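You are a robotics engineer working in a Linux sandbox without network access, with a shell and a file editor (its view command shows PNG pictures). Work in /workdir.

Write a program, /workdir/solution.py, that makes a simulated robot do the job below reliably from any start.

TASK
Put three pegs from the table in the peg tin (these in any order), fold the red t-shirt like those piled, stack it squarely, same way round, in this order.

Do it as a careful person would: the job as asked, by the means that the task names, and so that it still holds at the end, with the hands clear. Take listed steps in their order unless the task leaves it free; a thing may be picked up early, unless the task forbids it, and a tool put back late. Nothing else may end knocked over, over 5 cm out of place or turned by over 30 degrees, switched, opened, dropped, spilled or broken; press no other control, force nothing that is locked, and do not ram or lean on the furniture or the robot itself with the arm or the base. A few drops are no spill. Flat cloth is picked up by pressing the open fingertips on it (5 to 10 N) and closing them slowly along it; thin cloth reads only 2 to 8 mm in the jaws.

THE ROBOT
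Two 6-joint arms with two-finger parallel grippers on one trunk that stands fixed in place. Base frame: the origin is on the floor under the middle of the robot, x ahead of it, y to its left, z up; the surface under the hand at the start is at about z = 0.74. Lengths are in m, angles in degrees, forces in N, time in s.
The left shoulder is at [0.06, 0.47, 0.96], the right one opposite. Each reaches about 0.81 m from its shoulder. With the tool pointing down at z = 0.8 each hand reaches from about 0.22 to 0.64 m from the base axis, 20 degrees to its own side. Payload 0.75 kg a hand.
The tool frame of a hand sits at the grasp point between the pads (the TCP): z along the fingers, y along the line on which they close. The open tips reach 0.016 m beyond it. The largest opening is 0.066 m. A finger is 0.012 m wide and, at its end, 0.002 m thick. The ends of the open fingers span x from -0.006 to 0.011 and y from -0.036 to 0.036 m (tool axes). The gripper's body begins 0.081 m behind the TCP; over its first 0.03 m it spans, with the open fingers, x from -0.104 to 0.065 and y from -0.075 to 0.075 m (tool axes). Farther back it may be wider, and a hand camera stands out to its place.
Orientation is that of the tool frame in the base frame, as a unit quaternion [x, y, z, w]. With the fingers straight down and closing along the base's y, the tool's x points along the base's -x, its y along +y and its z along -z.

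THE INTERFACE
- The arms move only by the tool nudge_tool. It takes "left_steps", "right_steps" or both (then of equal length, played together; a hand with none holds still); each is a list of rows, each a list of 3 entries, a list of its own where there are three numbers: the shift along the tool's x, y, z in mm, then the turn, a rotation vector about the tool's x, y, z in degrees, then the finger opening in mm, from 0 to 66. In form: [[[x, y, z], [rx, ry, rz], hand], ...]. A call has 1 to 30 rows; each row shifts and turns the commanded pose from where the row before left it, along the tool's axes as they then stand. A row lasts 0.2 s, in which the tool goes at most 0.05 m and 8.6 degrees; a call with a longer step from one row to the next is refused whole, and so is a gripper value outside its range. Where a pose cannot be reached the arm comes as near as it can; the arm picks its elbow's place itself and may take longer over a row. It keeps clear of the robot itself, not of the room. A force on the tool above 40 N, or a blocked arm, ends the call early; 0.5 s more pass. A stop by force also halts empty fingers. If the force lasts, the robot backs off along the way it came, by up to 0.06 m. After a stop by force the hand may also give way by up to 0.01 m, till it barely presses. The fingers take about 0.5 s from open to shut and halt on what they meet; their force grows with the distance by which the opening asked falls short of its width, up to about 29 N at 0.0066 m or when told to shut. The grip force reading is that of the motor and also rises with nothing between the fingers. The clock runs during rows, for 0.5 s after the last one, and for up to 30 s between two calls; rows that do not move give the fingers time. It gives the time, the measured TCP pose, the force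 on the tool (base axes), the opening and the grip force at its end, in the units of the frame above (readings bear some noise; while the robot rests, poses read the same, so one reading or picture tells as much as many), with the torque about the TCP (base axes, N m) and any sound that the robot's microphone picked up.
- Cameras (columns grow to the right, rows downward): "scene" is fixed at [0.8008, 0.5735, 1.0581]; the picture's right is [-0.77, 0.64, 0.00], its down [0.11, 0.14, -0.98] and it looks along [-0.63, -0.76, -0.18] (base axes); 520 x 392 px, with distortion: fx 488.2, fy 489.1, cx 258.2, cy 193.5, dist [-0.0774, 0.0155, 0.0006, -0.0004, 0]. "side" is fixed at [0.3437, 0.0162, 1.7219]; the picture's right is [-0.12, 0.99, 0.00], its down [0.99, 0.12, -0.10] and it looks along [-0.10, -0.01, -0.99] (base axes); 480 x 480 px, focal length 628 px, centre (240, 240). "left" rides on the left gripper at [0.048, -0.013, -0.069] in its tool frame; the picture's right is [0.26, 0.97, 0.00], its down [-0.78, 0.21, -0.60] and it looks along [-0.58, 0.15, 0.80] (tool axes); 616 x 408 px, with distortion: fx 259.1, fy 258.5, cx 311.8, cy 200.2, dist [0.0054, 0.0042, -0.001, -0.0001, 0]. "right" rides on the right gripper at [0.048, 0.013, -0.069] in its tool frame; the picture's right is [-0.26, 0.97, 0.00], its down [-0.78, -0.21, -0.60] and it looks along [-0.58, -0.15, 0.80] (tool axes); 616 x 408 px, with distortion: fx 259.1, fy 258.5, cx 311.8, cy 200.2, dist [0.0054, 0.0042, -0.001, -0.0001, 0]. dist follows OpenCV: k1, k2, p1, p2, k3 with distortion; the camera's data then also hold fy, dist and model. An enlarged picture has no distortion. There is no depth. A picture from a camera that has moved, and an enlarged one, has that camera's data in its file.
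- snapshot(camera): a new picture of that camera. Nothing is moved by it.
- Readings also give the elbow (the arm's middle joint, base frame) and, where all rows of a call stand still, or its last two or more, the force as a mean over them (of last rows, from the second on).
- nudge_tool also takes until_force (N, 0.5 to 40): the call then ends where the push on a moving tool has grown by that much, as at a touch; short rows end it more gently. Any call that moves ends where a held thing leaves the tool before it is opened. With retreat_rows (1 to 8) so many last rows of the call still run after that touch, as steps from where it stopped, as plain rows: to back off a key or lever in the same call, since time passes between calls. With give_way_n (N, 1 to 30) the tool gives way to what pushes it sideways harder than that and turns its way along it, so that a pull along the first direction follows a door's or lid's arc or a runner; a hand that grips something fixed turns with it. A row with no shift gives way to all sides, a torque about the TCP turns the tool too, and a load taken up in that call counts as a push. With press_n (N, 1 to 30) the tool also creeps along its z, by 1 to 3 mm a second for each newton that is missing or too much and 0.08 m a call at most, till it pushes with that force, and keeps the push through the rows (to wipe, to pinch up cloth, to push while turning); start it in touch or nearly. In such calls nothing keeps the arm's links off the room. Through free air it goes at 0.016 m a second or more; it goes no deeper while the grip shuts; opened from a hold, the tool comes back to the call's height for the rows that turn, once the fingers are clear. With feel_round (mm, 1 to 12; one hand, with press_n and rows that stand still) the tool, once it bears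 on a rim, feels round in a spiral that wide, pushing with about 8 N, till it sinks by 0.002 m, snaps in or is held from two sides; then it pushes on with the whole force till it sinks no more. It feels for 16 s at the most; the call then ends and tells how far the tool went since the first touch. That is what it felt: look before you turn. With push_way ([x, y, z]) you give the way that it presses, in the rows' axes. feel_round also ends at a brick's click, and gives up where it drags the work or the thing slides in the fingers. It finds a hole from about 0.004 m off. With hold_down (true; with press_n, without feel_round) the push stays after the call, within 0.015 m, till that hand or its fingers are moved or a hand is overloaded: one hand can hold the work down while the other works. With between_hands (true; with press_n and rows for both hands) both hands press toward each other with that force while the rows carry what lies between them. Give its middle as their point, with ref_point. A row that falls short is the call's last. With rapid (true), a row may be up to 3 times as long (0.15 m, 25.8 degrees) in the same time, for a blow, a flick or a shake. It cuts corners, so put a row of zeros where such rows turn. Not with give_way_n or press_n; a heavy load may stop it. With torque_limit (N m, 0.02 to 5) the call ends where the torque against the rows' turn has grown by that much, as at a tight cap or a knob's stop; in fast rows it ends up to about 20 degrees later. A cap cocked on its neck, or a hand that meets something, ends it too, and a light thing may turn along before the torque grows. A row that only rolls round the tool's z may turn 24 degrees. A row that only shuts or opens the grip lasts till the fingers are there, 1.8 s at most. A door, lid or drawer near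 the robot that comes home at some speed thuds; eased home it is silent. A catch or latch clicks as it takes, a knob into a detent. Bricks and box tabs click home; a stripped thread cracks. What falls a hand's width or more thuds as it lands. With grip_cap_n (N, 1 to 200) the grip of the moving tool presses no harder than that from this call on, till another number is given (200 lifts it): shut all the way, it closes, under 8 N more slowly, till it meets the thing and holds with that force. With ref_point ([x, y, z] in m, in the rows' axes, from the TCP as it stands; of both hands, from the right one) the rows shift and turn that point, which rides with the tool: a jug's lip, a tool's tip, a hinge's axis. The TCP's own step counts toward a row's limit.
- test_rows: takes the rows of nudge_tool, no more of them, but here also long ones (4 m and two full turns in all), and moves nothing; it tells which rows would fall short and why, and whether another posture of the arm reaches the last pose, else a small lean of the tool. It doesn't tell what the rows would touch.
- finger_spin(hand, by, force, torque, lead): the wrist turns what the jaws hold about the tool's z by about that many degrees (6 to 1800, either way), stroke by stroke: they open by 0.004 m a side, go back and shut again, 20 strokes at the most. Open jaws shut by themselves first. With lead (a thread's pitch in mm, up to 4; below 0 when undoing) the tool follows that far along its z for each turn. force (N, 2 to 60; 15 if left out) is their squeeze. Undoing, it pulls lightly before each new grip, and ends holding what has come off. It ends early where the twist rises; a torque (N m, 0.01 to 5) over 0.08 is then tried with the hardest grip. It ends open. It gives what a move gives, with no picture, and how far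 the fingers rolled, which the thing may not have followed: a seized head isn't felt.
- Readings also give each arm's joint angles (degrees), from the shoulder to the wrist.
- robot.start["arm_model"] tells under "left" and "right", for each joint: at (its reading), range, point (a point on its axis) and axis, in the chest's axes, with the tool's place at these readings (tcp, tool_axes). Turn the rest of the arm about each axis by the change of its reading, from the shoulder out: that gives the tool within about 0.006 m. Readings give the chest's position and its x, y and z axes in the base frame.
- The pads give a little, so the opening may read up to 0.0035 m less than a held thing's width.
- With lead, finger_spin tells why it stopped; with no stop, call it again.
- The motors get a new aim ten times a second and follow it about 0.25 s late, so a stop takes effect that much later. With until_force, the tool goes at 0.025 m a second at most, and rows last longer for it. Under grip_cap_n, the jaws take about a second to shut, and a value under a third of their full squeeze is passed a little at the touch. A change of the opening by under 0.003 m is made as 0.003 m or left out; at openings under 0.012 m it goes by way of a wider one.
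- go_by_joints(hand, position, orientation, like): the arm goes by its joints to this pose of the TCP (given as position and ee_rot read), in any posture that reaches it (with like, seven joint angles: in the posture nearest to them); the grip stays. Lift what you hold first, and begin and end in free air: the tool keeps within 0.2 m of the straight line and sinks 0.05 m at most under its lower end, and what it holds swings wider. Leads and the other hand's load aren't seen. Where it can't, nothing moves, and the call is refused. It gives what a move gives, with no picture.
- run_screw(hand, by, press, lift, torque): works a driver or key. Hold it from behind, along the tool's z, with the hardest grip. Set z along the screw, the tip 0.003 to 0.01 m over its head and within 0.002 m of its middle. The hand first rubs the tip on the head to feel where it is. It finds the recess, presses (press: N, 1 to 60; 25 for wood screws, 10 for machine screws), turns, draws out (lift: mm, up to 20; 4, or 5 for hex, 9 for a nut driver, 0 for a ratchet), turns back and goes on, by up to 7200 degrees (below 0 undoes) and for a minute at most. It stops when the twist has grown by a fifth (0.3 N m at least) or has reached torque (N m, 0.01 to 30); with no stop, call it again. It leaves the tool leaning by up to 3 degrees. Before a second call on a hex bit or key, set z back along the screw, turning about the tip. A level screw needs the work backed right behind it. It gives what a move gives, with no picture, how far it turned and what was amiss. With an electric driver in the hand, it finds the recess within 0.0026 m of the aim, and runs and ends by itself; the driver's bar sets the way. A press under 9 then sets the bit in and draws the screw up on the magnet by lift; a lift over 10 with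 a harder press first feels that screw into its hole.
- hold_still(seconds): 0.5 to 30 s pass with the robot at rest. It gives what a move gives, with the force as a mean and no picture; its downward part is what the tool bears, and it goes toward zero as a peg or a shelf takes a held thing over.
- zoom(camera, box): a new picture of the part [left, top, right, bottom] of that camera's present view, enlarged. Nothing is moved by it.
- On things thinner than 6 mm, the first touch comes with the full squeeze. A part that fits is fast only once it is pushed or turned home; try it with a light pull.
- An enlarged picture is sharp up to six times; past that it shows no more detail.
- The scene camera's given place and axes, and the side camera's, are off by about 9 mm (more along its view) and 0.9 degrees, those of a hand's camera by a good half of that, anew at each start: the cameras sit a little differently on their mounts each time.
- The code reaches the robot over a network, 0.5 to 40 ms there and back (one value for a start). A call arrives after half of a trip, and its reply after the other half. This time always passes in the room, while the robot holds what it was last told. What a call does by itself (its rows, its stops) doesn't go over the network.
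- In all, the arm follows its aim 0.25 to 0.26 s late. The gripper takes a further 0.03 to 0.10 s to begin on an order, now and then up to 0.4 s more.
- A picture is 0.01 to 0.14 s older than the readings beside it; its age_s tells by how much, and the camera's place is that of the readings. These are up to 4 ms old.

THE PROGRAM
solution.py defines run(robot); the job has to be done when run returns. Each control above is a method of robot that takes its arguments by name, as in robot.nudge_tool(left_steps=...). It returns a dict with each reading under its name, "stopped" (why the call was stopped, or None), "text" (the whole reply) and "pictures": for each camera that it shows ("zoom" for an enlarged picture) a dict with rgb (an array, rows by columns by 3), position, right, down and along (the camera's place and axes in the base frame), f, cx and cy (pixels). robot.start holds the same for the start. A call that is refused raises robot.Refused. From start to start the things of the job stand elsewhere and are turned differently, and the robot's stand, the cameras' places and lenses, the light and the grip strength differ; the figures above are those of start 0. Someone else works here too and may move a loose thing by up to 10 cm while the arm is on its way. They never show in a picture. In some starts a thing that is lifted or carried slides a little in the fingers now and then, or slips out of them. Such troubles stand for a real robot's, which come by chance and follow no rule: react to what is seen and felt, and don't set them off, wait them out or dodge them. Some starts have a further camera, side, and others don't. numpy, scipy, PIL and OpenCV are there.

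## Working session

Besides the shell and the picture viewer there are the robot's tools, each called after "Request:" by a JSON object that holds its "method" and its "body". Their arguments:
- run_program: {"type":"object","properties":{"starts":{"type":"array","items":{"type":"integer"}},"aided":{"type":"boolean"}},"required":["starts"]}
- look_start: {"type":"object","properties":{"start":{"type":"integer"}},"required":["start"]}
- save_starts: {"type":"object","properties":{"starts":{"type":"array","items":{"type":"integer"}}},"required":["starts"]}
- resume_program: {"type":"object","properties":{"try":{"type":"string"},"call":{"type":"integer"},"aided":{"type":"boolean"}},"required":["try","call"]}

Start 0 reads:
t: 0.0
left_position: [0.2842, 0.0527, 1.0436]
left_ee_rot: [0.003, 1.0, 0.01, -0.006]
left_force: [-1.0, 0.5, -0.5]
left_ft_torque: [-0.02, -0.01, -0.02]
left_gripper_width: 0.066
left_finger_force: 0.0
left_joint angles: [61.7, 25.0, 0.0, 58.1, 0.1, 98.4, 61.4]
left_elbow: [0.1462, 0.311, 1.2069]
right_position: [0.3036, -0.1819, 1.0708]
right_ee_rot: [-0.002, 1.0, -0.008, -0.006]
right_force: [-0.5, -1.2, 0.3]
right_ft_torque: [0.03, 0.01, 0.02]
right_gripper_width: 0.066
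right_finger_force: 0.1
right_joint angles: [49.8, 4.3, 0.0, 82.6, 0.0, 94.3, 49.5]
right_elbow: [0.1131, -0.407, 1.2551]
chest position: [-0.0001, -0.0, 0.9601]
chest axes: [[1.0, -0.0002, 0.0], [0.0002, 1.0, 0.0], [0.0, 0.0, 1.0]]
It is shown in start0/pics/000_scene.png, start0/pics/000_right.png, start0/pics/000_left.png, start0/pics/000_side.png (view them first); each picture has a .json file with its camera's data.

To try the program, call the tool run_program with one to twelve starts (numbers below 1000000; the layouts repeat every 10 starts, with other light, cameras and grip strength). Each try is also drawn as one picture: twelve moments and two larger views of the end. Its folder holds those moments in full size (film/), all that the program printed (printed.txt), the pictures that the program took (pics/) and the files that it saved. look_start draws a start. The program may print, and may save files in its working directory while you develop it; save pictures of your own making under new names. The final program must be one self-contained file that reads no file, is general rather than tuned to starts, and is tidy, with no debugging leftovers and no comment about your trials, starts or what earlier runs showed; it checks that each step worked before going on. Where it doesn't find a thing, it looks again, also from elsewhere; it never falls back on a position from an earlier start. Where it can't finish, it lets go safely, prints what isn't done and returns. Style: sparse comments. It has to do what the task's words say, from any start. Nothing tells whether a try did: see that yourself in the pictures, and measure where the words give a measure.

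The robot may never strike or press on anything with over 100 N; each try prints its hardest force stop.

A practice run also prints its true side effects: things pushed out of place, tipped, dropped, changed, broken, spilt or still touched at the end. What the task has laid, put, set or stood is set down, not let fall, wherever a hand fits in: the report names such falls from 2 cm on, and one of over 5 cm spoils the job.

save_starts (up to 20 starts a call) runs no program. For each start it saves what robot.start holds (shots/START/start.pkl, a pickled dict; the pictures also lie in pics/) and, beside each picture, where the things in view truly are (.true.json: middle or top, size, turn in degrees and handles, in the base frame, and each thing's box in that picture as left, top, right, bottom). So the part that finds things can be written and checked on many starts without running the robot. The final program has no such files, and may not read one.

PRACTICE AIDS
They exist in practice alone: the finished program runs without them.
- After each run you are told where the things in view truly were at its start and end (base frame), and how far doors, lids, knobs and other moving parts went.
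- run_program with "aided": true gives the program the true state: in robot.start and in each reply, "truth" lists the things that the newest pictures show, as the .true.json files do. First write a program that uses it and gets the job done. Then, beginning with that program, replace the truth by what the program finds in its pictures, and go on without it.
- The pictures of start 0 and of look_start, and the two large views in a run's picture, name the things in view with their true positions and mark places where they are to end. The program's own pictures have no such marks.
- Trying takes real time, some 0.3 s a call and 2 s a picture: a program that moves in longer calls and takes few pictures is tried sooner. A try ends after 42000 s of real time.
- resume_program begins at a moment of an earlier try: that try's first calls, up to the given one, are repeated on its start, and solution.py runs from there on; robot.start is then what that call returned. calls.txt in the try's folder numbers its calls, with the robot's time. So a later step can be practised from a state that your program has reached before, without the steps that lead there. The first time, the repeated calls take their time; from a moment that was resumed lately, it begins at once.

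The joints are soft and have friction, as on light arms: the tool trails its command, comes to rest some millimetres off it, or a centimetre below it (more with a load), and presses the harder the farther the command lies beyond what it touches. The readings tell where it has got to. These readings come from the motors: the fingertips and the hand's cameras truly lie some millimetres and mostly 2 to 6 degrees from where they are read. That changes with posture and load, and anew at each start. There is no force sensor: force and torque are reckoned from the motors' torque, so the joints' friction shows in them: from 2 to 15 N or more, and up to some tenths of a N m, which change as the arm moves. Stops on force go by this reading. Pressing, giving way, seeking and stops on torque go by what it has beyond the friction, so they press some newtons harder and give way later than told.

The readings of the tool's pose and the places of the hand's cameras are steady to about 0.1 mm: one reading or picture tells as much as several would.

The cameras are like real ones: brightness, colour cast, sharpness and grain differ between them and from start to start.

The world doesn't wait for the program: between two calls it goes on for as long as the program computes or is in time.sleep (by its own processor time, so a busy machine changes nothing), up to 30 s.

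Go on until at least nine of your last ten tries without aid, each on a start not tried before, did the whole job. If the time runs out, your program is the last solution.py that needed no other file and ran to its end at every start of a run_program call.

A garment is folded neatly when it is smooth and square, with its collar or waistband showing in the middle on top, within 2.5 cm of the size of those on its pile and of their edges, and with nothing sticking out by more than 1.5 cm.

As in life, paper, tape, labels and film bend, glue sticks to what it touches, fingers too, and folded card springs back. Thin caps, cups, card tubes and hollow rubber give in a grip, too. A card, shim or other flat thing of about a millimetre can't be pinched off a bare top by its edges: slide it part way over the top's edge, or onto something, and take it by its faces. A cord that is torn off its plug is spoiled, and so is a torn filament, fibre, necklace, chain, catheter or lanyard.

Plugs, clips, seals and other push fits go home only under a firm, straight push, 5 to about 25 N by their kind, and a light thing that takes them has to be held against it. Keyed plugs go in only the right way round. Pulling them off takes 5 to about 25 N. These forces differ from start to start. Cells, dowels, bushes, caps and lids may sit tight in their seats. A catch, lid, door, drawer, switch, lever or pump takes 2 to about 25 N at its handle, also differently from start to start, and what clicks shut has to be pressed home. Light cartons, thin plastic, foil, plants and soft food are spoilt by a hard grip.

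```bash
cd /workdir; ls -laR . | head -60; cat start0/pics/*.json; nproc; free -g; python3 -V
```

```text
.:
total 16
drwxr-xr-x  4 agent agent 4096 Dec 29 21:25 .
drwxr-xr-x 22 root  root  4096 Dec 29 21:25 ..
drwxr-xr-x  2 agent agent 4096 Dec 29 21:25 pics
drwxr-xr-x  3 agent agent 4096 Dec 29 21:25 start0

./pics:
total 8
drwxr-xr-x 2 agent agent 4096 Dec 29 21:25 .
drwxr-xr-x 4 agent agent 4096 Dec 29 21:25 ..

./start0:
total 12
drwxr-xr-x 3 agent agent 4096 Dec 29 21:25 .
drwxr-xr-x 4 agent agent 4096 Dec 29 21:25 ..
drwxr-xr-x 2 agent agent 4096 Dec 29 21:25 pics

./start0/pics:
total 1364
drwxr-xr-x 2 agent agent   4096 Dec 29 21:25 .
drwxr-xr-x 3 agent agent   4096 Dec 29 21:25 ..
-rw-r--r-- 1 agent agent    273 Jan  1  1970 000_left.json
-rw-r--r-- 1 agent agent 337119 Jan  1  1970 000_left.png
-rw-r--r-- 1 agent agent    277 Jan  1  1970 000_right.json
-rw-r--r-- 1 agent agent 376960 Jan  1  1970 000_right.png
-rw-r--r-- 1 agent agent    277 Jan  1  1970 000_scene.json
-rw-r--r-- 1 agent agent 330380 Jan  1  1970 000_scene.png
-rw-r--r-- 1 agent agent    196 Jan  1  1970 000_side.json
-rw-r--r-- 1 agent agent 316635 Jan  1  1970 000_side.png
{"position": [0.2373, 0.0395, 1.1133], "right": [-0.2504, 0.9679, 0.023], "down": [0.784, 0.1888, 0.5914], "along": [0.568, 0.1661, -0.8061], "f": 259.1, "cx": 311.8, "cy": 200.2, "fy": 258.5, "dist": [0.0054, 0.0042, -0.001, -0.0001, 0], "model": "radial", "age_s": 0.033}{"position": [0.2569, -0.1676, 1.1401], "right": [0.2521, 0.9675, -0.0191], "down": [0.784, -0.1926, 0.5902], "along": [0.5674, -0.1637, -0.807], "f": 259.1, "cx": 311.8, "cy": 200.2, "fy": 258.5, "dist": [0.0054, 0.0042, -0.001, -0.0001, 0], "model": "radial", "age_s": 0.018}{"position": [0.8008, 0.5735, 1.0581], "right": [-0.7711, 0.6367, 0.0], "down":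 [0.1141, 0.1382, -0.9838], "along": [-0.6264, -0.7586, -0.1792], "f": 488.2, "cx": 258.2, "cy": 193.5, "fy": 489.1, "dist": [-0.0774, 0.0155, 0.0006, -0.0004, 0], "model": "radial", "age_s": 0.083}{"position": [0.3437, 0.0162, 1.7219], "right": [-0.1184, 0.993, 0.0], "down": [0.9879, 0.1178, -0.1012], "along": [-0.1005, -0.012, -0.9949], "f": 628.0, "cx": 240.0, "cy": 240.0, "age_s": 0.057}2
               total        used        free      shared  buff/cache   available
Mem:               3           0           3           0           0           3
Swap:              0           0           0
Python 3.13.15
```

View /workdir/start0/pics/000_scene.png

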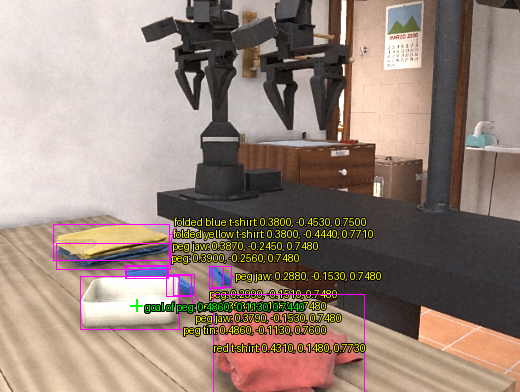

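View /workdir/start0/pics/000_side.png

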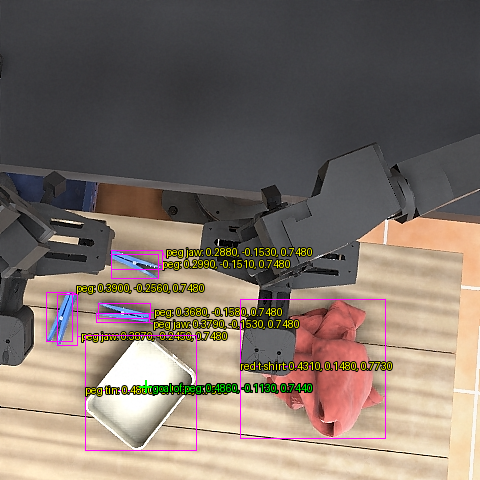

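View /workdir/start0/pics/000_left.png

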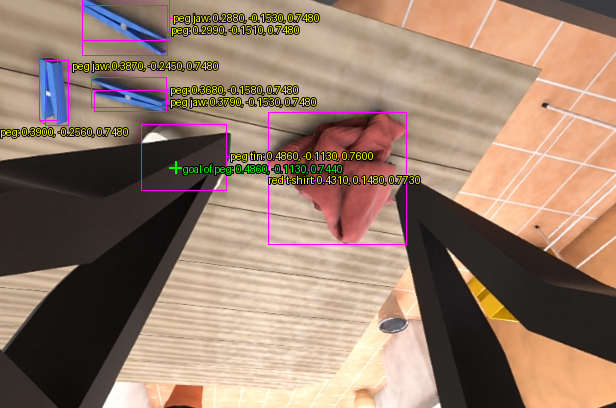

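View /workdir/start0/pics/000_right.png

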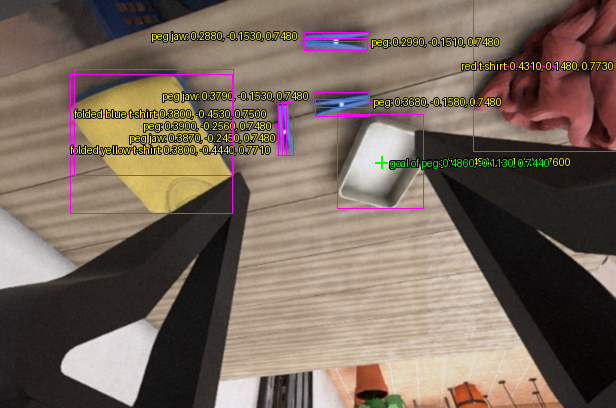

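Request:
{"method": "save_starts", "body": {"starts": [0,1,2,3,4,5,6,7,8,9,10,11,12,13,14,15,16,17,18,19]}}

```text
shots/0: start.pkl, pics/000_scene.true.json, pics/000_right.true.json, pics/000_left.true.json, pics/000_side.true.json
shots/1: start.pkl, pics/000_scene.true.json, pics/000_right.true.json, pics/000_left.true.json, pics/000_side.true.json
shots/2: start.pkl, pics/000_scene.true.json, pics/000_right.true.json, pics/000_left.true.json, pics/000_side.true.json
shots/3: start.pkl, pics/000_scene.true.json, pics/000_right.true.json, pics/000_left.true.json, pics/000_side.true.json
shots/4: start.pkl, pics/000_scene.true.json, pics/000_right.true.json, pics/000_left.true.json, pics/000_side.true.json
shots/5: start.pkl, pics/000_scene.true.json, pics/000_right.true.json, pics/000_left.true.json, pics/000_side.true.json
shots/6: start.pkl, pics/000_scene.true.json, pics/000_right.true.json, pics/000_left.true.json, pics/000_side.true.json
shots/7: start.pkl, pics/000_scene.true.json, pics/000_right.true.json, pics/000_left.true.json, pics/000_side.true.json
shots/8: start.pkl, pics/000_scene.true.json, pics/000_right.true.json, pics/000_left.true.json, pics/000_side.true.json
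shots/9: start.pkl, pics/000_scene.true.json, pics/000_right.true.json, pics/000_left.true.json, pics/000_side.true.json
shots/10: start.pkl, pics/000_scene.true.json, pics/000_right.true.json, pics/000_left.true.json, pics/000_side.true.json
shots/11: start.pkl, pics/000_scene.true.json, pics/000_right.true.json, pics/000_left.true.json, pics/000_side.true.json
shots/12: start.pkl, pics/000_scene.true.json, pics/000_right.true.json, pics/000_left.true.json, pics/000_side.true.json
shots/13: start.pkl, pics/000_scene.true.json, pics/000_right.true.json, pics/000_left.true.json, pics/000_side.true.json
shots/14: start.pkl, pics/000_scene.true.json, pics/000_right.true.json, pics/000_left.true.json, pics/000_side.true.json
shots/15: start.pkl, pics/000_scene.true.json, pics/000_right.true.json, pics/000_left.true.json, pics/000_side.true.json
shots/16: start.pkl, pics/000_scene.true.json, pics/000_right.true.json, pics/000_left.true.json, pics/000_side.true.json
shots/17: start.pkl, pics/000_scene.true.json, pics/000_right.true.json, pics/000_left.true.json, pics/000_side.true.json
shots/18: start.pkl, pics/000_scene.true.json, pics/000_right.true.json, pics/000_left.true.json, pics/000_side.true.json
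shots/19: start.pkl, pics/000_scene.true.json, pics/000_right.true.json, pics/000_left.true.json, pics/000_side.true.json
```

Request:
{"method": "look_start", "body": {"start": 1}}

```text
t: 0.0
left_position: [0.3478, 0.0648, 1.0366]
left_ee_rot: [0.002, 1.0, 0.01, -0.006]
left_force: [-0.1, -0.2, 0.7]
left_ft_torque: [0.0, 0.0, -0.01]
left_gripper_width: 0.0659
left_finger_force: 0.1
left_joint angles: [54.6, 31.0, 0.0, 49.4, 0.0, 100.9, 54.4]
left_elbow: [0.179, 0.3021, 1.186]
right_position: [0.3732, -0.2632, 1.0109]
right_ee_rot: [-0.001, 1.0, -0.006, -0.009]
right_force: [0.5, 0.3, -0.1]
right_ft_torque: [0.04, -0.01, 0.01]
right_gripper_width: 0.0659
right_finger_force: 0.0
right_joint angles: [33.5, 4.5, 0.0, 93.9, 0.0, 82.9, 33.3]
right_elbow: [0.1289, -0.4239, 1.2541]
chest position: [-0.0001, 0.0, 0.9599]
chest axes: [[1.0, -0.0002, 0.0], [0.0002, 1.0, 0.0], [0.0, 0.0, 1.0]]
pictures: runs/002_start1/pics/000_scene.png, runs/002_start1/pics/000_right.png, runs/002_start1/pics/000_left.png, runs/002_start1/pics/000_side.png
```

```bash
cd /workdir; ls shots/0 shots/0/pics; cat shots/0/pics/000_right.true.json; echo; python3 -c "
import pickle
d=pickle.load(open('shots/0/start.pkl','rb'))
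for k,v in d.items():
    if k=='pictures':
        for c,p in v.items(): print(c,{a:(b.shape if a=='rgb' else b) for a,b in p.items()})
    else: print(k,':',v)
"; pip list 2>/dev/null; which gcc g++ cc clang
```

```text
shots/0:
pics
start.pkl

shots/0/pics:
000_left.json
000_left.png
000_left.true.json
000_right.json
000_right.png
000_right.true.json
000_scene.json
000_scene.png
000_scene.true.json
000_side.json
000_side.png
000_side.true.json
{"time_s": 0.0, "things": [{"name": "peg", "centre": [0.299, -0.151, 0.748], "size": [0.08, 0.009, 0.016], "yaw": 75.0, "tilt": 0, "foot_top_z": [0.74, 0.756], "box": [304, 38, 367, 50]}, {"name": "peg tin", "top": [0.486, -0.113, 0.744], "size": [0.128, 0.098], "yaw": 148.0}, {"name": "peg", "centre": [0.39, -0.256, 0.748], "size": [0.08, 0.009, 0.016], "yaw": -13.0, "tilt": 0, "foot_top_z": [0.74, 0.756], "box": [278, 103, 286, 155]}, {"name": "peg", "centre": [0.368, -0.158, 0.748], "size": [0.08, 0.009, 0.016], "yaw": -94.0, "tilt": 0, "foot_top_z": [0.74, 0.756], "box": [313, 92, 369, 107]}, {"name": "red t-shirt", "centre": [0.431, 0.148, 0.773], "corners": [[0.511, 0.158, 0.81], [0.456, 0.257, 0.745], [0.316, 0.178, 0.751], [0.433, 0.03, 0.752]], "top_z": 0.843, "own_corners": [[0.406, 0.057, 0.742], [0.33, 0.216, 0.745], [0.404, 0.212, 0.741], [0.44, 0.129, 0.741]], "lies_open": 0.18, "neck": [0.426, 0.215, 0.742], "box": [473, -16, 636, 151]}, {"name": "peg jaw", "centre": [0.288, -0.153, 0.748], "moves": "turns", "axis": [0.0, 0.0, -1.0], "pivot": [0.294, -0.15, 0.748], "now": -0.0, "shut_open": [0.0, 17.0], "box": [304, 32, 369, 41]}, {"name": "peg jaw", "centre": [0.379, -0.153, 0.748], "moves": "turns", "axis": [0.0, 0.0, -1.0], "pivot": [0.373, -0.158, 0.748], "now": -0.0, "shut_open": [0.0, 17.0], "box": [315, 99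, 369, 116]}, {"name": "peg jaw", "centre": [0.387, -0.245, 0.748], "moves": "turns", "axis": [0.0, 0.0, -1.0], "pivot": [0.391, -0.251, 0.748], "now": -0.0, "shut_open": [0.0, 17.0], "box": [282, 102, 293, 155]}, {"name": "peg tin", "centre": [0.486, -0.113, 0.76], "size": [0.14, 0.11, 0.04], "yaw": 148.0, "tilt": 0, "foot_top_z": [0.74, 0.78], "box": [337, 114, 423, 208]}, {"name": "folded yellow t-shirt", "centre": [0.38, -0.444, 0.771], "size": [0.189, 0.229, 0.021], "yaw": -89.0, "tilt": 0, "foot_top_z": [0.761, 0.782], "box": [70, 74, 232, 213]}, {"name": "folded blue t-shirt", "centre": [0.38, -0.453, 0.75], "size": [0.189, 0.229, 0.021], "yaw": -92.0, "tilt": 0, "foot_top_z": [0.738, 0.762], "box": [74, 69, 233, 175]}]}
stopped : None
text : t: 0.0
left_position: [0.2842, 0.0527, 1.0436]
left_ee_rot: [0.003, 1.0, 0.01, -0.006]
left_force: [-1.0, 0.5, -0.5]
left_ft_torque: [-0.02, -0.01, -0.02]
left_gripper_width: 0.066
left_finger_force: 0.0
left_joint angles: [61.7, 25.0, 0.0, 58.1, 0.1, 98.4, 61.4]
left_elbow: [0.1462, 0.311, 1.2069]
right_position: [0.3036, -0.1819, 1.0708]
right_ee_rot: [-0.002, 1.0, -0.008, -0.006]
right_force: [-0.5, -1.2, 0.3]
right_ft_torque: [0.03, 0.01, 0.02]
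right_gripper_width: 0.066
right_finger_force: 0.1
right_joint angles: [49.8, 4.3, 0.0, 82.6, 0.0, 94.3, 49.5]
right_elbow: [0.1131, -0.407, 1.2551]
chest position: [-0.0001, -0.0, 0.9601]
chest axes: [[1.0, -0.0002, 0.0], [0.0002, 1.0, 0.0], [0.0, 0.0, 1.0]]
t : 0.0
left_position : [0.2842, 0.0527, 1.0436]
left_ee_rot : [0.003, 1.0, 0.01, -0.006]
left_force : [-1.0, 0.5, -0.5]
left_ft_torque : [-0.02, -0.01, -0.02]
left_gripper_width : 0.066
left_finger_force : 0.0
left_joint angles : [61.7, 25.0, 0.0, 58.1, 0.1, 98.4, 61.4]
left_elbow : [0.1462, 0.311, 1.2069]
right_position : [0.3036, -0.1819, 1.0708]
right_ee_rot : [-0.002, 1.0, -0.008, -0.006]
right_force : [-0.5, -1.2, 0.3]
right_ft_torque : [0.03, 0.01, 0.02]
right_gripper_width : 0.066
right_finger_force : 0.1
right_joint angles : [49.8, 4.3, 0.0, 82.6, 0.0, 94.3, 49.5]
right_elbow : [0.1131, -0.407, 1.2551]
chest position : [-0.0001, -0.0, 0.9601]
chest axes : [[1.0, -0.0002, 0.0], [0.0002, 1.0, 0.0], [0.0, 0.0, 1.0]]
scene {'position': array([0.8008, 0.5735, 1.0581]), 'right': array([-0.7711,  0.6367,  0.    ]), 'down': array([ 0.1141,  0.1382, -0.9838]), 'along': array([-0.6264, -0.7586, -0.1792]), 'f': 488.2, 'cx': 258.2, 'cy': 193.5, 'fy': 489.1, 'dist': array([-0.0774,  0.0155,  0.0006, -0.0004,  0.    ]), 'model': 'radial', 'age_s': 0.083, 'rgb': (392, 520, 3)}
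right {'position': array([ 0.2569, -0.1676,  1.1401]), 'right': array([ 0.2521,  0.9675, -0.0191]), 'down': array([ 0.784 , -0.1926,  0.5902]), 'along': array([ 0.5674, -0.1637, -0.807 ]), 'f': 259.1, 'cx': 311.8, 'cy': 200.2, 'fy': 258.5, 'dist': array([ 0.0054,  0.0042, -0.001 , -0.0001,  0.    ]), 'model': 'radial', 'age_s': 0.018, 'rgb': (408, 616, 3)}
left {'position': array([0.2373, 0.0395, 1.1133]), 'right': array([-0.2504,  0.9679,  0.023 ]), 'down': array([0.784 , 0.1888, 0.5914]), 'along': array([ 0.568 ,  0.1661, -0.8061]), 'f': 259.1, 'cx': 311.8, 'cy': 200.2, 'fy': 258.5, 'dist': array([ 0.0054,  0.0042, -0.001 , -0.0001,  0.    ]), 'model': 'radial', 'age_s': 0.033, 'rgb': (408, 616, 3)}
side {'position': array([0.3437, 0.0162, 1.7219]), 'right': array([-0.1184,  0.993 ,  0.    ]), 'down': array([ 0.9879,  0.1178, -0.1012]), 'along': array([-0.1005, -0.012 , -0.9949]), 'f': 628.0, 'cx': 240.0, 'cy': 240.0, 'age_s': 0.057, 'rgb': (480, 480, 3)}
arm_model : {'left': {'at': [61.73, 24.96, 0.0, 58.07, 0.11, 98.37, 61.36], 'range': [[-175.0, 175.0], [-104.0, 70.0], [0.0, 0.0], [2.0, 178.0], [-175.0, 175.0], [-105.0, 126.0], [-175.0, 175.0]], 'point': [[0.06, 0.47, -0.048], [0.06, 0.47, 0.0], [0.06, 0.47, 0.0], [0.1455, 0.311, 0.2469], [0.2396, 0.1361, 0.2711], [0.2866, 0.0487, 0.2833], [0.2852, 0.0509, 0.1786]], 'axis': [[0.0, 0.0, -1.0], [0.8807, 0.4737, 0.0], [0.0, 0.0, 0.0], [0.8807, 0.4737, 0.0], [-0.4702, 0.8742, -0.1214], [0.8808, 0.4735, -0.0019], [0.0132, -0.0206, 0.9997]], 'slides': [False, False, False, False, False, False, False], 'tcp': [0.284, 0.0528, 0.0836], 'tool_axes': [[-0.9999, 0.0057, 0.0125], [0.006, 0.9998, 0.0205], [-0.0124, 0.0206, -0.9997]]}, 'right': {'at': [49.8, 4.33, 0.0, 82.63, 0.0, 94.26, 49.54], 'range': [[-175.0, 175.0], [-104.0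, 70.0], [0.0, 0.0], [2.0, 178.0], [-175.0, 175.0], [-105.0, 126.0], [-175.0, 175.0]], 'point': [[0.06, -0.47, -0.0481], [0.06, -0.47, 0.0], [0.06, -0.47, 0.0], [0.113, -0.4073, 0.2946], [0.2419, -0.2548, 0.3052], [0.3063, -0.1785, 0.3105], [0.3049, -0.1802, 0.2058]], 'axis': [[0.0, 0.0, 1.0], [-0.7638, 0.6455, 0.0], [0.0, 0.0, 0.0], [-0.7638, 0.6455, 0.0], [0.6446, 0.7627, 0.053], [-0.7638, 0.6455, 0.0], [-0.0138, -0.0164, -0.9998]], 'slides': [False, False, False, False, False, False, False], 'tcp': [0.3037, -0.1818, 0.1108], 'tool_axes': [[-0.9999, -0.0036, 0.0131], [-0.0038, 0.9999, -0.0163], [-0.013, -0.0164, -0.9998]]}}which: no gcc in (/usr/local/sbin:/usr/local/bin:/usr/sbin:/usr/bin:/sbin:/bin)
which: no g++ in (/usr/local/sbin:/usr/local/bin:/usr/sbin:/usr/bin:/sbin:/bin)
which: no cc in (/usr/local/sbin:/usr/local/bin:/usr/sbin:/usr/bin:/sbin:/bin)
which: no clang in (/usr/local/sbin:/usr/local/bin:/usr/sbin:/usr/bin:/sbin:/bin)
```

```bash
cd /workdir; mkdir -p tmp; python3 -c "
import pickle,numpy as np,cv2,json,glob
for cam in ['scene','side','left','right']:
    ims=[]
    for s in range(10):
        d=pickle.load(open(f'shots/{s}/start.pkl','rb'))
        im=d['pictures'][cam]['rgb'][:,:,::-1].copy() if cam in d['pictures'] else np.zeros((480,480,3),np.uint8)
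        cv2.putText(im,str(s),(5,25),0,1,(0,255,0),2)
        ims.append(im)
    ims+= [ims[0]*0]*2
    cv2.imwrite(f'tmp/all_{cam}.png',np.vstack([np.hstack(ims[i*3:i*3+3]) for i in range(4)]))
for s in range(20):
    th={}
    for f in glob.glob(f'shots/{s}/pics/*.true.json'):
        j=json.load(open(f))
        L=j if isinstance(j,list) else j.get('things',j)
        for t in L:
            th[json.dumps({k:v for k,v in t.items() if k!='box'})]=1
    print(s)
    if s<11:
      for t in sorted(th): 
        if 'jaw' not in t: print('  ',t)
"
```

```text
0
   {"name": "folded blue t-shirt", "centre": [0.38, -0.453, 0.75], "size": [0.189, 0.229, 0.021], "yaw": -92.0, "tilt": 0, "foot_top_z": [0.738, 0.762]}
   {"name": "folded yellow t-shirt", "centre": [0.38, -0.444, 0.771], "size": [0.189, 0.229, 0.021], "yaw": -89.0, "tilt": 0, "foot_top_z": [0.761, 0.782]}
   {"name": "peg tin", "centre": [0.486, -0.113, 0.76], "size": [0.14, 0.11, 0.04], "yaw": 148.0, "tilt": 0, "foot_top_z": [0.74, 0.78]}
   {"name": "peg tin", "top": [0.486, -0.113, 0.744], "size": [0.128, 0.098], "yaw": 148.0}
   {"name": "peg", "centre": [0.299, -0.151, 0.748], "size": [0.08, 0.009, 0.016], "yaw": 75.0, "tilt": 0, "foot_top_z": [0.74, 0.756]}
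   {"name": "peg", "centre": [0.368, -0.158, 0.748], "size": [0.08, 0.009, 0.016], "yaw": -94.0, "tilt": 0, "foot_top_z": [0.74, 0.756]}
   {"name": "peg", "centre": [0.39, -0.256, 0.748], "size": [0.08, 0.009, 0.016], "yaw": -13.0, "tilt": 0, "foot_top_z": [0.74, 0.756]}
   {"name": "red t-shirt", "centre": [0.431, 0.148, 0.773], "corners": [[0.511, 0.158, 0.81], [0.456, 0.257, 0.745], [0.316, 0.178, 0.751], [0.433, 0.03, 0.752]], "top_z": 0.843, "own_corners": [[0.406, 0.057, 0.742], [0.33, 0.216, 0.745], [0.404, 0.212, 0.741], [0.44, 0.129, 0.741]], "lies_open": 0.18, "neck": [0.426, 0.215, 0.742]}
1
   {"name": "folded blue t-shirt", "centre": [0.425, -0.472, 0.75], "size": [0.189, 0.229, 0.021], "yaw": -97.0, "tilt": 0, "foot_top_z": [0.738, 0.762]}
   {"name": "folded yellow t-shirt", "centre": [0.427, -0.459, 0.771], "size": [0.189, 0.229, 0.021], "yaw": -95.0, "tilt": 0, "foot_top_z": [0.761, 0.782]}
   {"name": "peg tin", "centre": [0.693, -0.176, 0.76], "size": [0.14, 0.11, 0.04], "yaw": -46.0, "tilt": 0, "foot_top_z": [0.74, 0.78]}
   {"name": "peg tin", "top": [0.693, -0.176, 0.744], "size": [0.128, 0.098], "yaw": -46.0}
   {"name": "peg", "centre": [0.227, -0.165, 0.748], "size": [0.08, 0.009, 0.016], "yaw": -128.0, "tilt": 0, "foot_top_z": [0.74, 0.756]}
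   {"name": "peg", "centre": [0.265, -0.265, 0.748], "size": [0.08, 0.009, 0.016], "yaw": 54.0, "tilt": 0, "foot_top_z": [0.74, 0.756]}
   {"name": "peg", "centre": [0.33, -0.16, 0.748], "size": [0.08, 0.009, 0.016], "yaw": 71.0, "tilt": 0, "foot_top_z": [0.74, 0.756]}
   {"name": "red t-shirt", "centre": [0.376, 0.122, 0.773], "corners": [[0.445, 0.081, 0.81], [0.463, 0.193, 0.745], [0.303, 0.215, 0.751], [0.305, 0.027, 0.752]], "top_z": 0.843, "own_corners": [[0.3, 0.064, 0.742], [0.337, 0.237, 0.745], [0.393, 0.188, 0.741], [0.371, 0.101, 0.741]], "lies_open": 0.18, "neck": [0.413, 0.178, 0.742]}
2
   {"name": "folded blue t-shirt", "centre": [0.377, -0.499, 0.75], "size": [0.189, 0.229, 0.021], "yaw": -66.0, "tilt": 0, "foot_top_z": [0.738, 0.762]}
   {"name": "folded yellow t-shirt", "centre": [0.374, -0.487, 0.771], "size": [0.189, 0.229, 0.021], "yaw": -63.0, "tilt": 0, "foot_top_z": [0.761, 0.782]}
   {"name": "peg tin", "centre": [0.666, -0.174, 0.76], "size": [0.14, 0.11, 0.04], "yaw": -2.0, "tilt": 0, "foot_top_z": [0.74, 0.78]}
   {"name": "peg tin", "top": [0.666, -0.174, 0.744], "size": [0.128, 0.098], "yaw": -2.0}
   {"name": "peg", "centre": [0.258, -0.195, 0.748], "size": [0.08, 0.009, 0.016], "yaw": -74.0, "tilt": 0, "foot_top_z": [0.74, 0.756]}
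   {"name": "peg", "centre": [0.321, -0.187, 0.748], "size": [0.08, 0.009, 0.016], "yaw": -62.0, "tilt": 0, "foot_top_z": [0.74, 0.756]}
   {"name": "peg", "centre": [0.326, -0.266, 0.748], "size": [0.08, 0.009, 0.016], "yaw": -165.0, "tilt": 0, "foot_top_z": [0.74, 0.756]}
   {"name": "red t-shirt", "centre": [0.389, 0.129, 0.773], "corners": [[0.465, 0.102, 0.81], [0.46, 0.215, 0.745], [0.299, 0.207, 0.751], [0.337, 0.023, 0.752]], "top_z": 0.843, "own_corners": [[0.326, 0.058, 0.742], [0.329, 0.235, 0.745], [0.393, 0.198, 0.741], [0.389, 0.108, 0.741]], "lies_open": 0.18, "neck": [0.415, 0.191, 0.742]}
3
   {"name": "folded blue t-shirt", "centre": [0.418, -0.406, 0.75], "size": [0.189, 0.229, 0.021], "yaw": -98.0, "tilt": 0, "foot_top_z": [0.738, 0.762]}
   {"name": "folded yellow t-shirt", "centre": [0.42, -0.393, 0.771], "size": [0.189, 0.229, 0.021], "yaw": -95.0, "tilt": 0, "foot_top_z": [0.761, 0.782]}
   {"name": "peg tin", "centre": [0.441, -0.056, 0.76], "size": [0.14, 0.11, 0.04], "yaw": -111.0, "tilt": 0, "foot_top_z": [0.74, 0.78]}
   {"name": "peg tin", "top": [0.441, -0.056, 0.744], "size": [0.128, 0.098], "yaw": -111.0}
   {"name": "peg", "centre": [0.259, -0.169, 0.748], "size": [0.08, 0.009, 0.016], "yaw": -142.0, "tilt": 0, "foot_top_z": [0.74, 0.756]}
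   {"name": "peg", "centre": [0.31, -0.234, 0.748], "size": [0.08, 0.009, 0.016], "yaw": 17.0, "tilt": 0, "foot_top_z": [0.74, 0.756]}
   {"name": "peg", "centre": [0.325, -0.15, 0.748], "size": [0.08, 0.009, 0.016], "yaw": -87.0, "tilt": 0, "foot_top_z": [0.74, 0.756]}
   {"name": "red t-shirt", "centre": [0.429, 0.186, 0.773], "corners": [[0.52, 0.251, 0.745], [0.363, 0.284, 0.751], [0.352, 0.097, 0.752], [0.496, 0.14, 0.81]], "top_z": 0.843, "own_corners": [[0.35, 0.134, 0.742], [0.398, 0.304, 0.745], [0.451, 0.251, 0.741], [0.423, 0.165, 0.741]], "lies_open": 0.18, "neck": [0.47, 0.239, 0.742]}
4
   {"name": "folded blue t-shirt", "centre": [0.486, -0.385, 0.75], "size": [0.189, 0.229, 0.021], "yaw": -106.0, "tilt": 0, "foot_top_z": [0.738, 0.762]}
   {"name": "folded yellow t-shirt", "centre": [0.49, -0.375, 0.771], "size": [0.189, 0.229, 0.021], "yaw": -103.0, "tilt": 0, "foot_top_z": [0.761, 0.782]}
   {"name": "peg tin", "centre": [0.724, -0.215, 0.76], "size": [0.14, 0.11, 0.04], "yaw": -2.0, "tilt": 0, "foot_top_z": [0.74, 0.78]}
   {"name": "peg tin", "top": [0.724, -0.215, 0.744], "size": [0.128, 0.098], "yaw": -2.0}
   {"name": "peg", "centre": [0.277, -0.194, 0.748], "size": [0.08, 0.009, 0.016], "yaw": -89.0, "tilt": 0, "foot_top_z": [0.74, 0.756]}
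   {"name": "peg", "centre": [0.332, -0.124, 0.748], "size": [0.08, 0.009, 0.016], "yaw": -69.0, "tilt": 0, "foot_top_z": [0.74, 0.756]}
   {"name": "peg", "centre": [0.351, -0.191, 0.748], "size": [0.08, 0.009, 0.016], "yaw": -176.0, "tilt": 0, "foot_top_z": [0.74, 0.756]}
   {"name": "red t-shirt", "centre": [0.451, 0.157, 0.773], "corners": [[0.53, 0.174, 0.81], [0.467, 0.268, 0.745], [0.334, 0.176, 0.751], [0.463, 0.039, 0.752]], "top_z": 0.843, "own_corners": [[0.434, 0.064, 0.742], [0.344, 0.216, 0.745], [0.419, 0.218, 0.741], [0.462, 0.138, 0.741]], "lies_open": 0.18, "neck": [0.44, 0.223, 0.742]}
5
   {"name": "folded blue t-shirt", "centre": [0.405, -0.428, 0.75], "size": [0.189, 0.229, 0.021], "yaw": -79.0, "tilt": 0, "foot_top_z": [0.738, 0.762]}
   {"name": "folded yellow t-shirt", "centre": [0.403, -0.425, 0.771], "size": [0.189, 0.229, 0.021], "yaw": -77.0, "tilt": 0, "foot_top_z": [0.761, 0.782]}
   {"name": "peg tin", "centre": [0.433, -0.059, 0.76], "size": [0.14, 0.11, 0.04], "yaw": -5.0, "tilt": 0, "foot_top_z": [0.74, 0.78]}
   {"name": "peg tin", "top": [0.433, -0.059, 0.744], "size": [0.128, 0.098], "yaw": -5.0}
   {"name": "peg", "centre": [0.278, -0.142, 0.748], "size": [0.08, 0.009, 0.016], "yaw": 158.0, "tilt": 0, "foot_top_z": [0.74, 0.756]}
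   {"name": "peg", "centre": [0.34, -0.179, 0.748], "size": [0.08, 0.009, 0.016], "yaw": -92.0, "tilt": 0, "foot_top_z": [0.74, 0.756]}
   {"name": "peg", "centre": [0.357, -0.278, 0.748], "size": [0.08, 0.009, 0.016], "yaw": 179.0, "tilt": 0, "foot_top_z": [0.74, 0.756]}
   {"name": "red t-shirt", "centre": [0.414, 0.184, 0.773], "corners": [[0.484, 0.144, 0.81], [0.499, 0.256, 0.745], [0.339, 0.276, 0.751], [0.345, 0.088, 0.752]], "top_z": 0.843, "own_corners": [[0.339, 0.125, 0.742], [0.373, 0.299, 0.745], [0.43, 0.251, 0.741], [0.41, 0.163, 0.741]], "lies_open": 0.19, "neck": [0.45, 0.241, 0.742]}
6
   {"name": "folded blue t-shirt", "centre": [0.464, -0.546, 0.75], "size": [0.189, 0.229, 0.021], "yaw": -84.0, "tilt": 0, "foot_top_z": [0.738, 0.762]}
   {"name": "folded yellow t-shirt", "centre": [0.462, -0.544, 0.771], "size": [0.189, 0.229, 0.021], "yaw": -81.0, "tilt": 0, "foot_top_z": [0.761, 0.782]}
   {"name": "peg tin", "centre": [0.614, -0.096, 0.76], "size": [0.14, 0.11, 0.04], "yaw": 93.0, "tilt": 0, "foot_top_z": [0.74, 0.78]}
   {"name": "peg tin", "top": [0.614, -0.096, 0.744], "size": [0.128, 0.098], "yaw": 93.0}
   {"name": "peg", "centre": [0.325, -0.361, 0.748], "size": [0.08, 0.009, 0.016], "yaw": -162.0, "tilt": 0, "foot_top_z": [0.74, 0.756]}
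   {"name": "peg", "centre": [0.327, -0.242, 0.748], "size": [0.08, 0.009, 0.016], "yaw": 58.0, "tilt": 0, "foot_top_z": [0.74, 0.756]}
   {"name": "peg", "centre": [0.392, -0.249, 0.748], "size": [0.08, 0.009, 0.016], "yaw": -69.0, "tilt": 0, "foot_top_z": [0.74, 0.756]}
   {"name": "red t-shirt", "centre": [0.356, 0.101, 0.773], "corners": [[0.437, 0.092, 0.81], [0.407, 0.201, 0.745], [0.252, 0.157, 0.751], [0.33, -0.014, 0.752]], "top_z": 0.843, "own_corners": [[0.311, 0.018, 0.742], [0.274, 0.191, 0.745], [0.345, 0.169, 0.741], [0.361, 0.08, 0.741]], "lies_open": 0.18, "neck": [0.368, 0.168, 0.742]}
7
   {"name": "folded blue t-shirt", "centre": [0.372, -0.383, 0.75], "size": [0.189, 0.229, 0.021], "yaw": -82.0, "tilt": 0, "foot_top_z": [0.738, 0.762]}
   {"name": "folded yellow t-shirt", "centre": [0.37, -0.381, 0.771], "size": [0.189, 0.229, 0.021], "yaw": -79.0, "tilt": 0, "foot_top_z": [0.761, 0.782]}
   {"name": "peg tin", "centre": [0.431, -0.156, 0.76], "size": [0.14, 0.11, 0.04], "yaw": -21.0, "tilt": 0, "foot_top_z": [0.74, 0.78]}
   {"name": "peg tin", "top": [0.431, -0.156, 0.744], "size": [0.128, 0.098], "yaw": -21.0}
   {"name": "peg", "centre": [0.222, -0.21, 0.748], "size": [0.08, 0.009, 0.016], "yaw": 102.0, "tilt": 0, "foot_top_z": [0.74, 0.756]}
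   {"name": "peg", "centre": [0.236, -0.09, 0.748], "size": [0.08, 0.009, 0.016], "yaw": -97.0, "tilt": 0, "foot_top_z": [0.74, 0.756]}
   {"name": "peg", "centre": [0.293, -0.2, 0.748], "size": [0.08, 0.009, 0.016], "yaw": 14.0, "tilt": 0, "foot_top_z": [0.74, 0.756]}
   {"name": "red t-shirt", "centre": [0.294, 0.139, 0.773], "corners": [[0.375, 0.144, 0.81], [0.326, 0.246, 0.745], [0.182, 0.175, 0.751], [0.289, 0.021, 0.752]], "top_z": 0.843, "own_corners": [[0.264, 0.049, 0.742], [0.198, 0.213, 0.745], [0.272, 0.204, 0.741], [0.303, 0.119, 0.741]], "lies_open": 0.18, "neck": [0.294, 0.206, 0.742]}
8
   {"name": "folded blue t-shirt", "centre": [0.468, -0.405, 0.75], "size": [0.189, 0.229, 0.021], "yaw": -74.0, "tilt": 0, "foot_top_z": [0.738, 0.762]}
   {"name": "folded yellow t-shirt", "centre": [0.466, -0.4, 0.771], "size": [0.189, 0.229, 0.021], "yaw": -72.0, "tilt": 0, "foot_top_z": [0.761, 0.782]}
   {"name": "peg tin", "centre": [0.469, -0.159, 0.76], "size": [0.14, 0.11, 0.04], "yaw": -123.0, "tilt": 0, "foot_top_z": [0.74, 0.78]}
   {"name": "peg tin", "top": [0.469, -0.159, 0.744], "size": [0.128, 0.098], "yaw": -123.0}
   {"name": "peg", "centre": [0.274, -0.14, 0.748], "size": [0.08, 0.009, 0.016], "yaw": -104.0, "tilt": 0, "foot_top_z": [0.74, 0.756]}
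   {"name": "peg", "centre": [0.321, -0.228, 0.748], "size": [0.08, 0.009, 0.016], "yaw": 4.0, "tilt": 0, "foot_top_z": [0.74, 0.756]}
   {"name": "peg", "centre": [0.351, -0.148, 0.748], "size": [0.08, 0.009, 0.016], "yaw": -81.0, "tilt": 0, "foot_top_z": [0.74, 0.756]}
   {"name": "red t-shirt", "centre": [0.431, 0.138, 0.773], "corners": [[0.511, 0.125, 0.81], [0.487, 0.235, 0.745], [0.33, 0.198, 0.751], [0.4, 0.024, 0.752]], "top_z": 0.843, "own_corners": [[0.382, 0.057, 0.742], [0.353, 0.231, 0.745], [0.424, 0.206, 0.741], [0.435, 0.117, 0.741]], "lies_open": 0.18, "neck": [0.446, 0.204, 0.742]}
9
   {"name": "folded blue t-shirt", "centre": [0.385, -0.344, 0.75], "size": [0.189, 0.229, 0.021], "yaw": -76.0, "tilt": 0, "foot_top_z": [0.738, 0.762]}
   {"name": "folded yellow t-shirt", "centre": [0.383, -0.341, 0.771], "size": [0.189, 0.229, 0.021], "yaw": -74.0, "tilt": 0, "foot_top_z": [0.761, 0.782]}
   {"name": "peg tin", "centre": [0.663, -0.11, 0.76], "size": [0.14, 0.11, 0.04], "yaw": -9.0, "tilt": 0, "foot_top_z": [0.74, 0.78]}
   {"name": "peg tin", "top": [0.663, -0.11, 0.744], "size": [0.128, 0.098], "yaw": -9.0}
   {"name": "peg", "centre": [0.262, -0.116, 0.748], "size": [0.08, 0.009, 0.016], "yaw": -90.0, "tilt": 0, "foot_top_z": [0.74, 0.756]}
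   {"name": "peg", "centre": [0.291, -0.192, 0.748], "size": [0.08, 0.009, 0.016], "yaw": 178.0, "tilt": 0, "foot_top_z": [0.74, 0.756]}
   {"name": "peg", "centre": [0.327, -0.089, 0.748], "size": [0.08, 0.009, 0.016], "yaw": -74.0, "tilt": 0, "foot_top_z": [0.74, 0.756]}
   {"name": "red t-shirt", "centre": [0.348, 0.241, 0.773], "corners": [[0.428, 0.25, 0.81], [0.375, 0.35, 0.745], [0.234, 0.272, 0.751], [0.349, 0.123, 0.752]], "top_z": 0.843, "own_corners": [[0.323, 0.15, 0.742], [0.247, 0.31, 0.745], [0.322, 0.305, 0.741], [0.357, 0.222, 0.741]], "lies_open": 0.18, "neck": [0.344, 0.308, 0.742]}
10
   {"name": "folded blue t-shirt", "centre": [0.38, -0.453, 0.75], "size": [0.189, 0.229, 0.021], "yaw": -92.0, "tilt": 0, "foot_top_z": [0.738, 0.762]}
   {"name": "folded yellow t-shirt", "centre": [0.381, -0.444, 0.771], "size": [0.189, 0.229, 0.021], "yaw": -89.0, "tilt": 0, "foot_top_z": [0.761, 0.782]}
   {"name": "peg tin", "centre": [0.486, -0.113, 0.76], "size": [0.14, 0.11, 0.04], "yaw": 148.0, "tilt": 0, "foot_top_z": [0.74, 0.78]}
   {"name": "peg tin", "top": [0.486, -0.113, 0.744], "size": [0.128, 0.098], "yaw": 148.0}
   {"name": "peg", "centre": [0.299, -0.151, 0.748], "size": [0.08, 0.009, 0.016], "yaw": 75.0, "tilt": 0, "foot_top_z": [0.74, 0.756]}
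   {"name": "peg", "centre": [0.369, -0.158, 0.748], "size": [0.08, 0.009, 0.016], "yaw": -94.0, "tilt": 0, "foot_top_z": [0.74, 0.756]}
   {"name": "peg", "centre": [0.39, -0.256, 0.748], "size": [0.08, 0.009, 0.016], "yaw": -13.0, "tilt": 0, "foot_top_z": [0.74, 0.756]}
   {"name": "red t-shirt", "centre": [0.431, 0.148, 0.773], "corners": [[0.511, 0.158, 0.81], [0.456, 0.257, 0.745], [0.316, 0.178, 0.751], [0.433, 0.03, 0.752]], "top_z": 0.843, "own_corners": [[0.406, 0.057, 0.742], [0.33, 0.216, 0.745], [0.404, 0.212, 0.741], [0.44, 0.129, 0.741]], "lies_open": 0.18, "neck": [0.426, 0.216, 0.742]}
11
12
13
14
15
16
17
18
19
```

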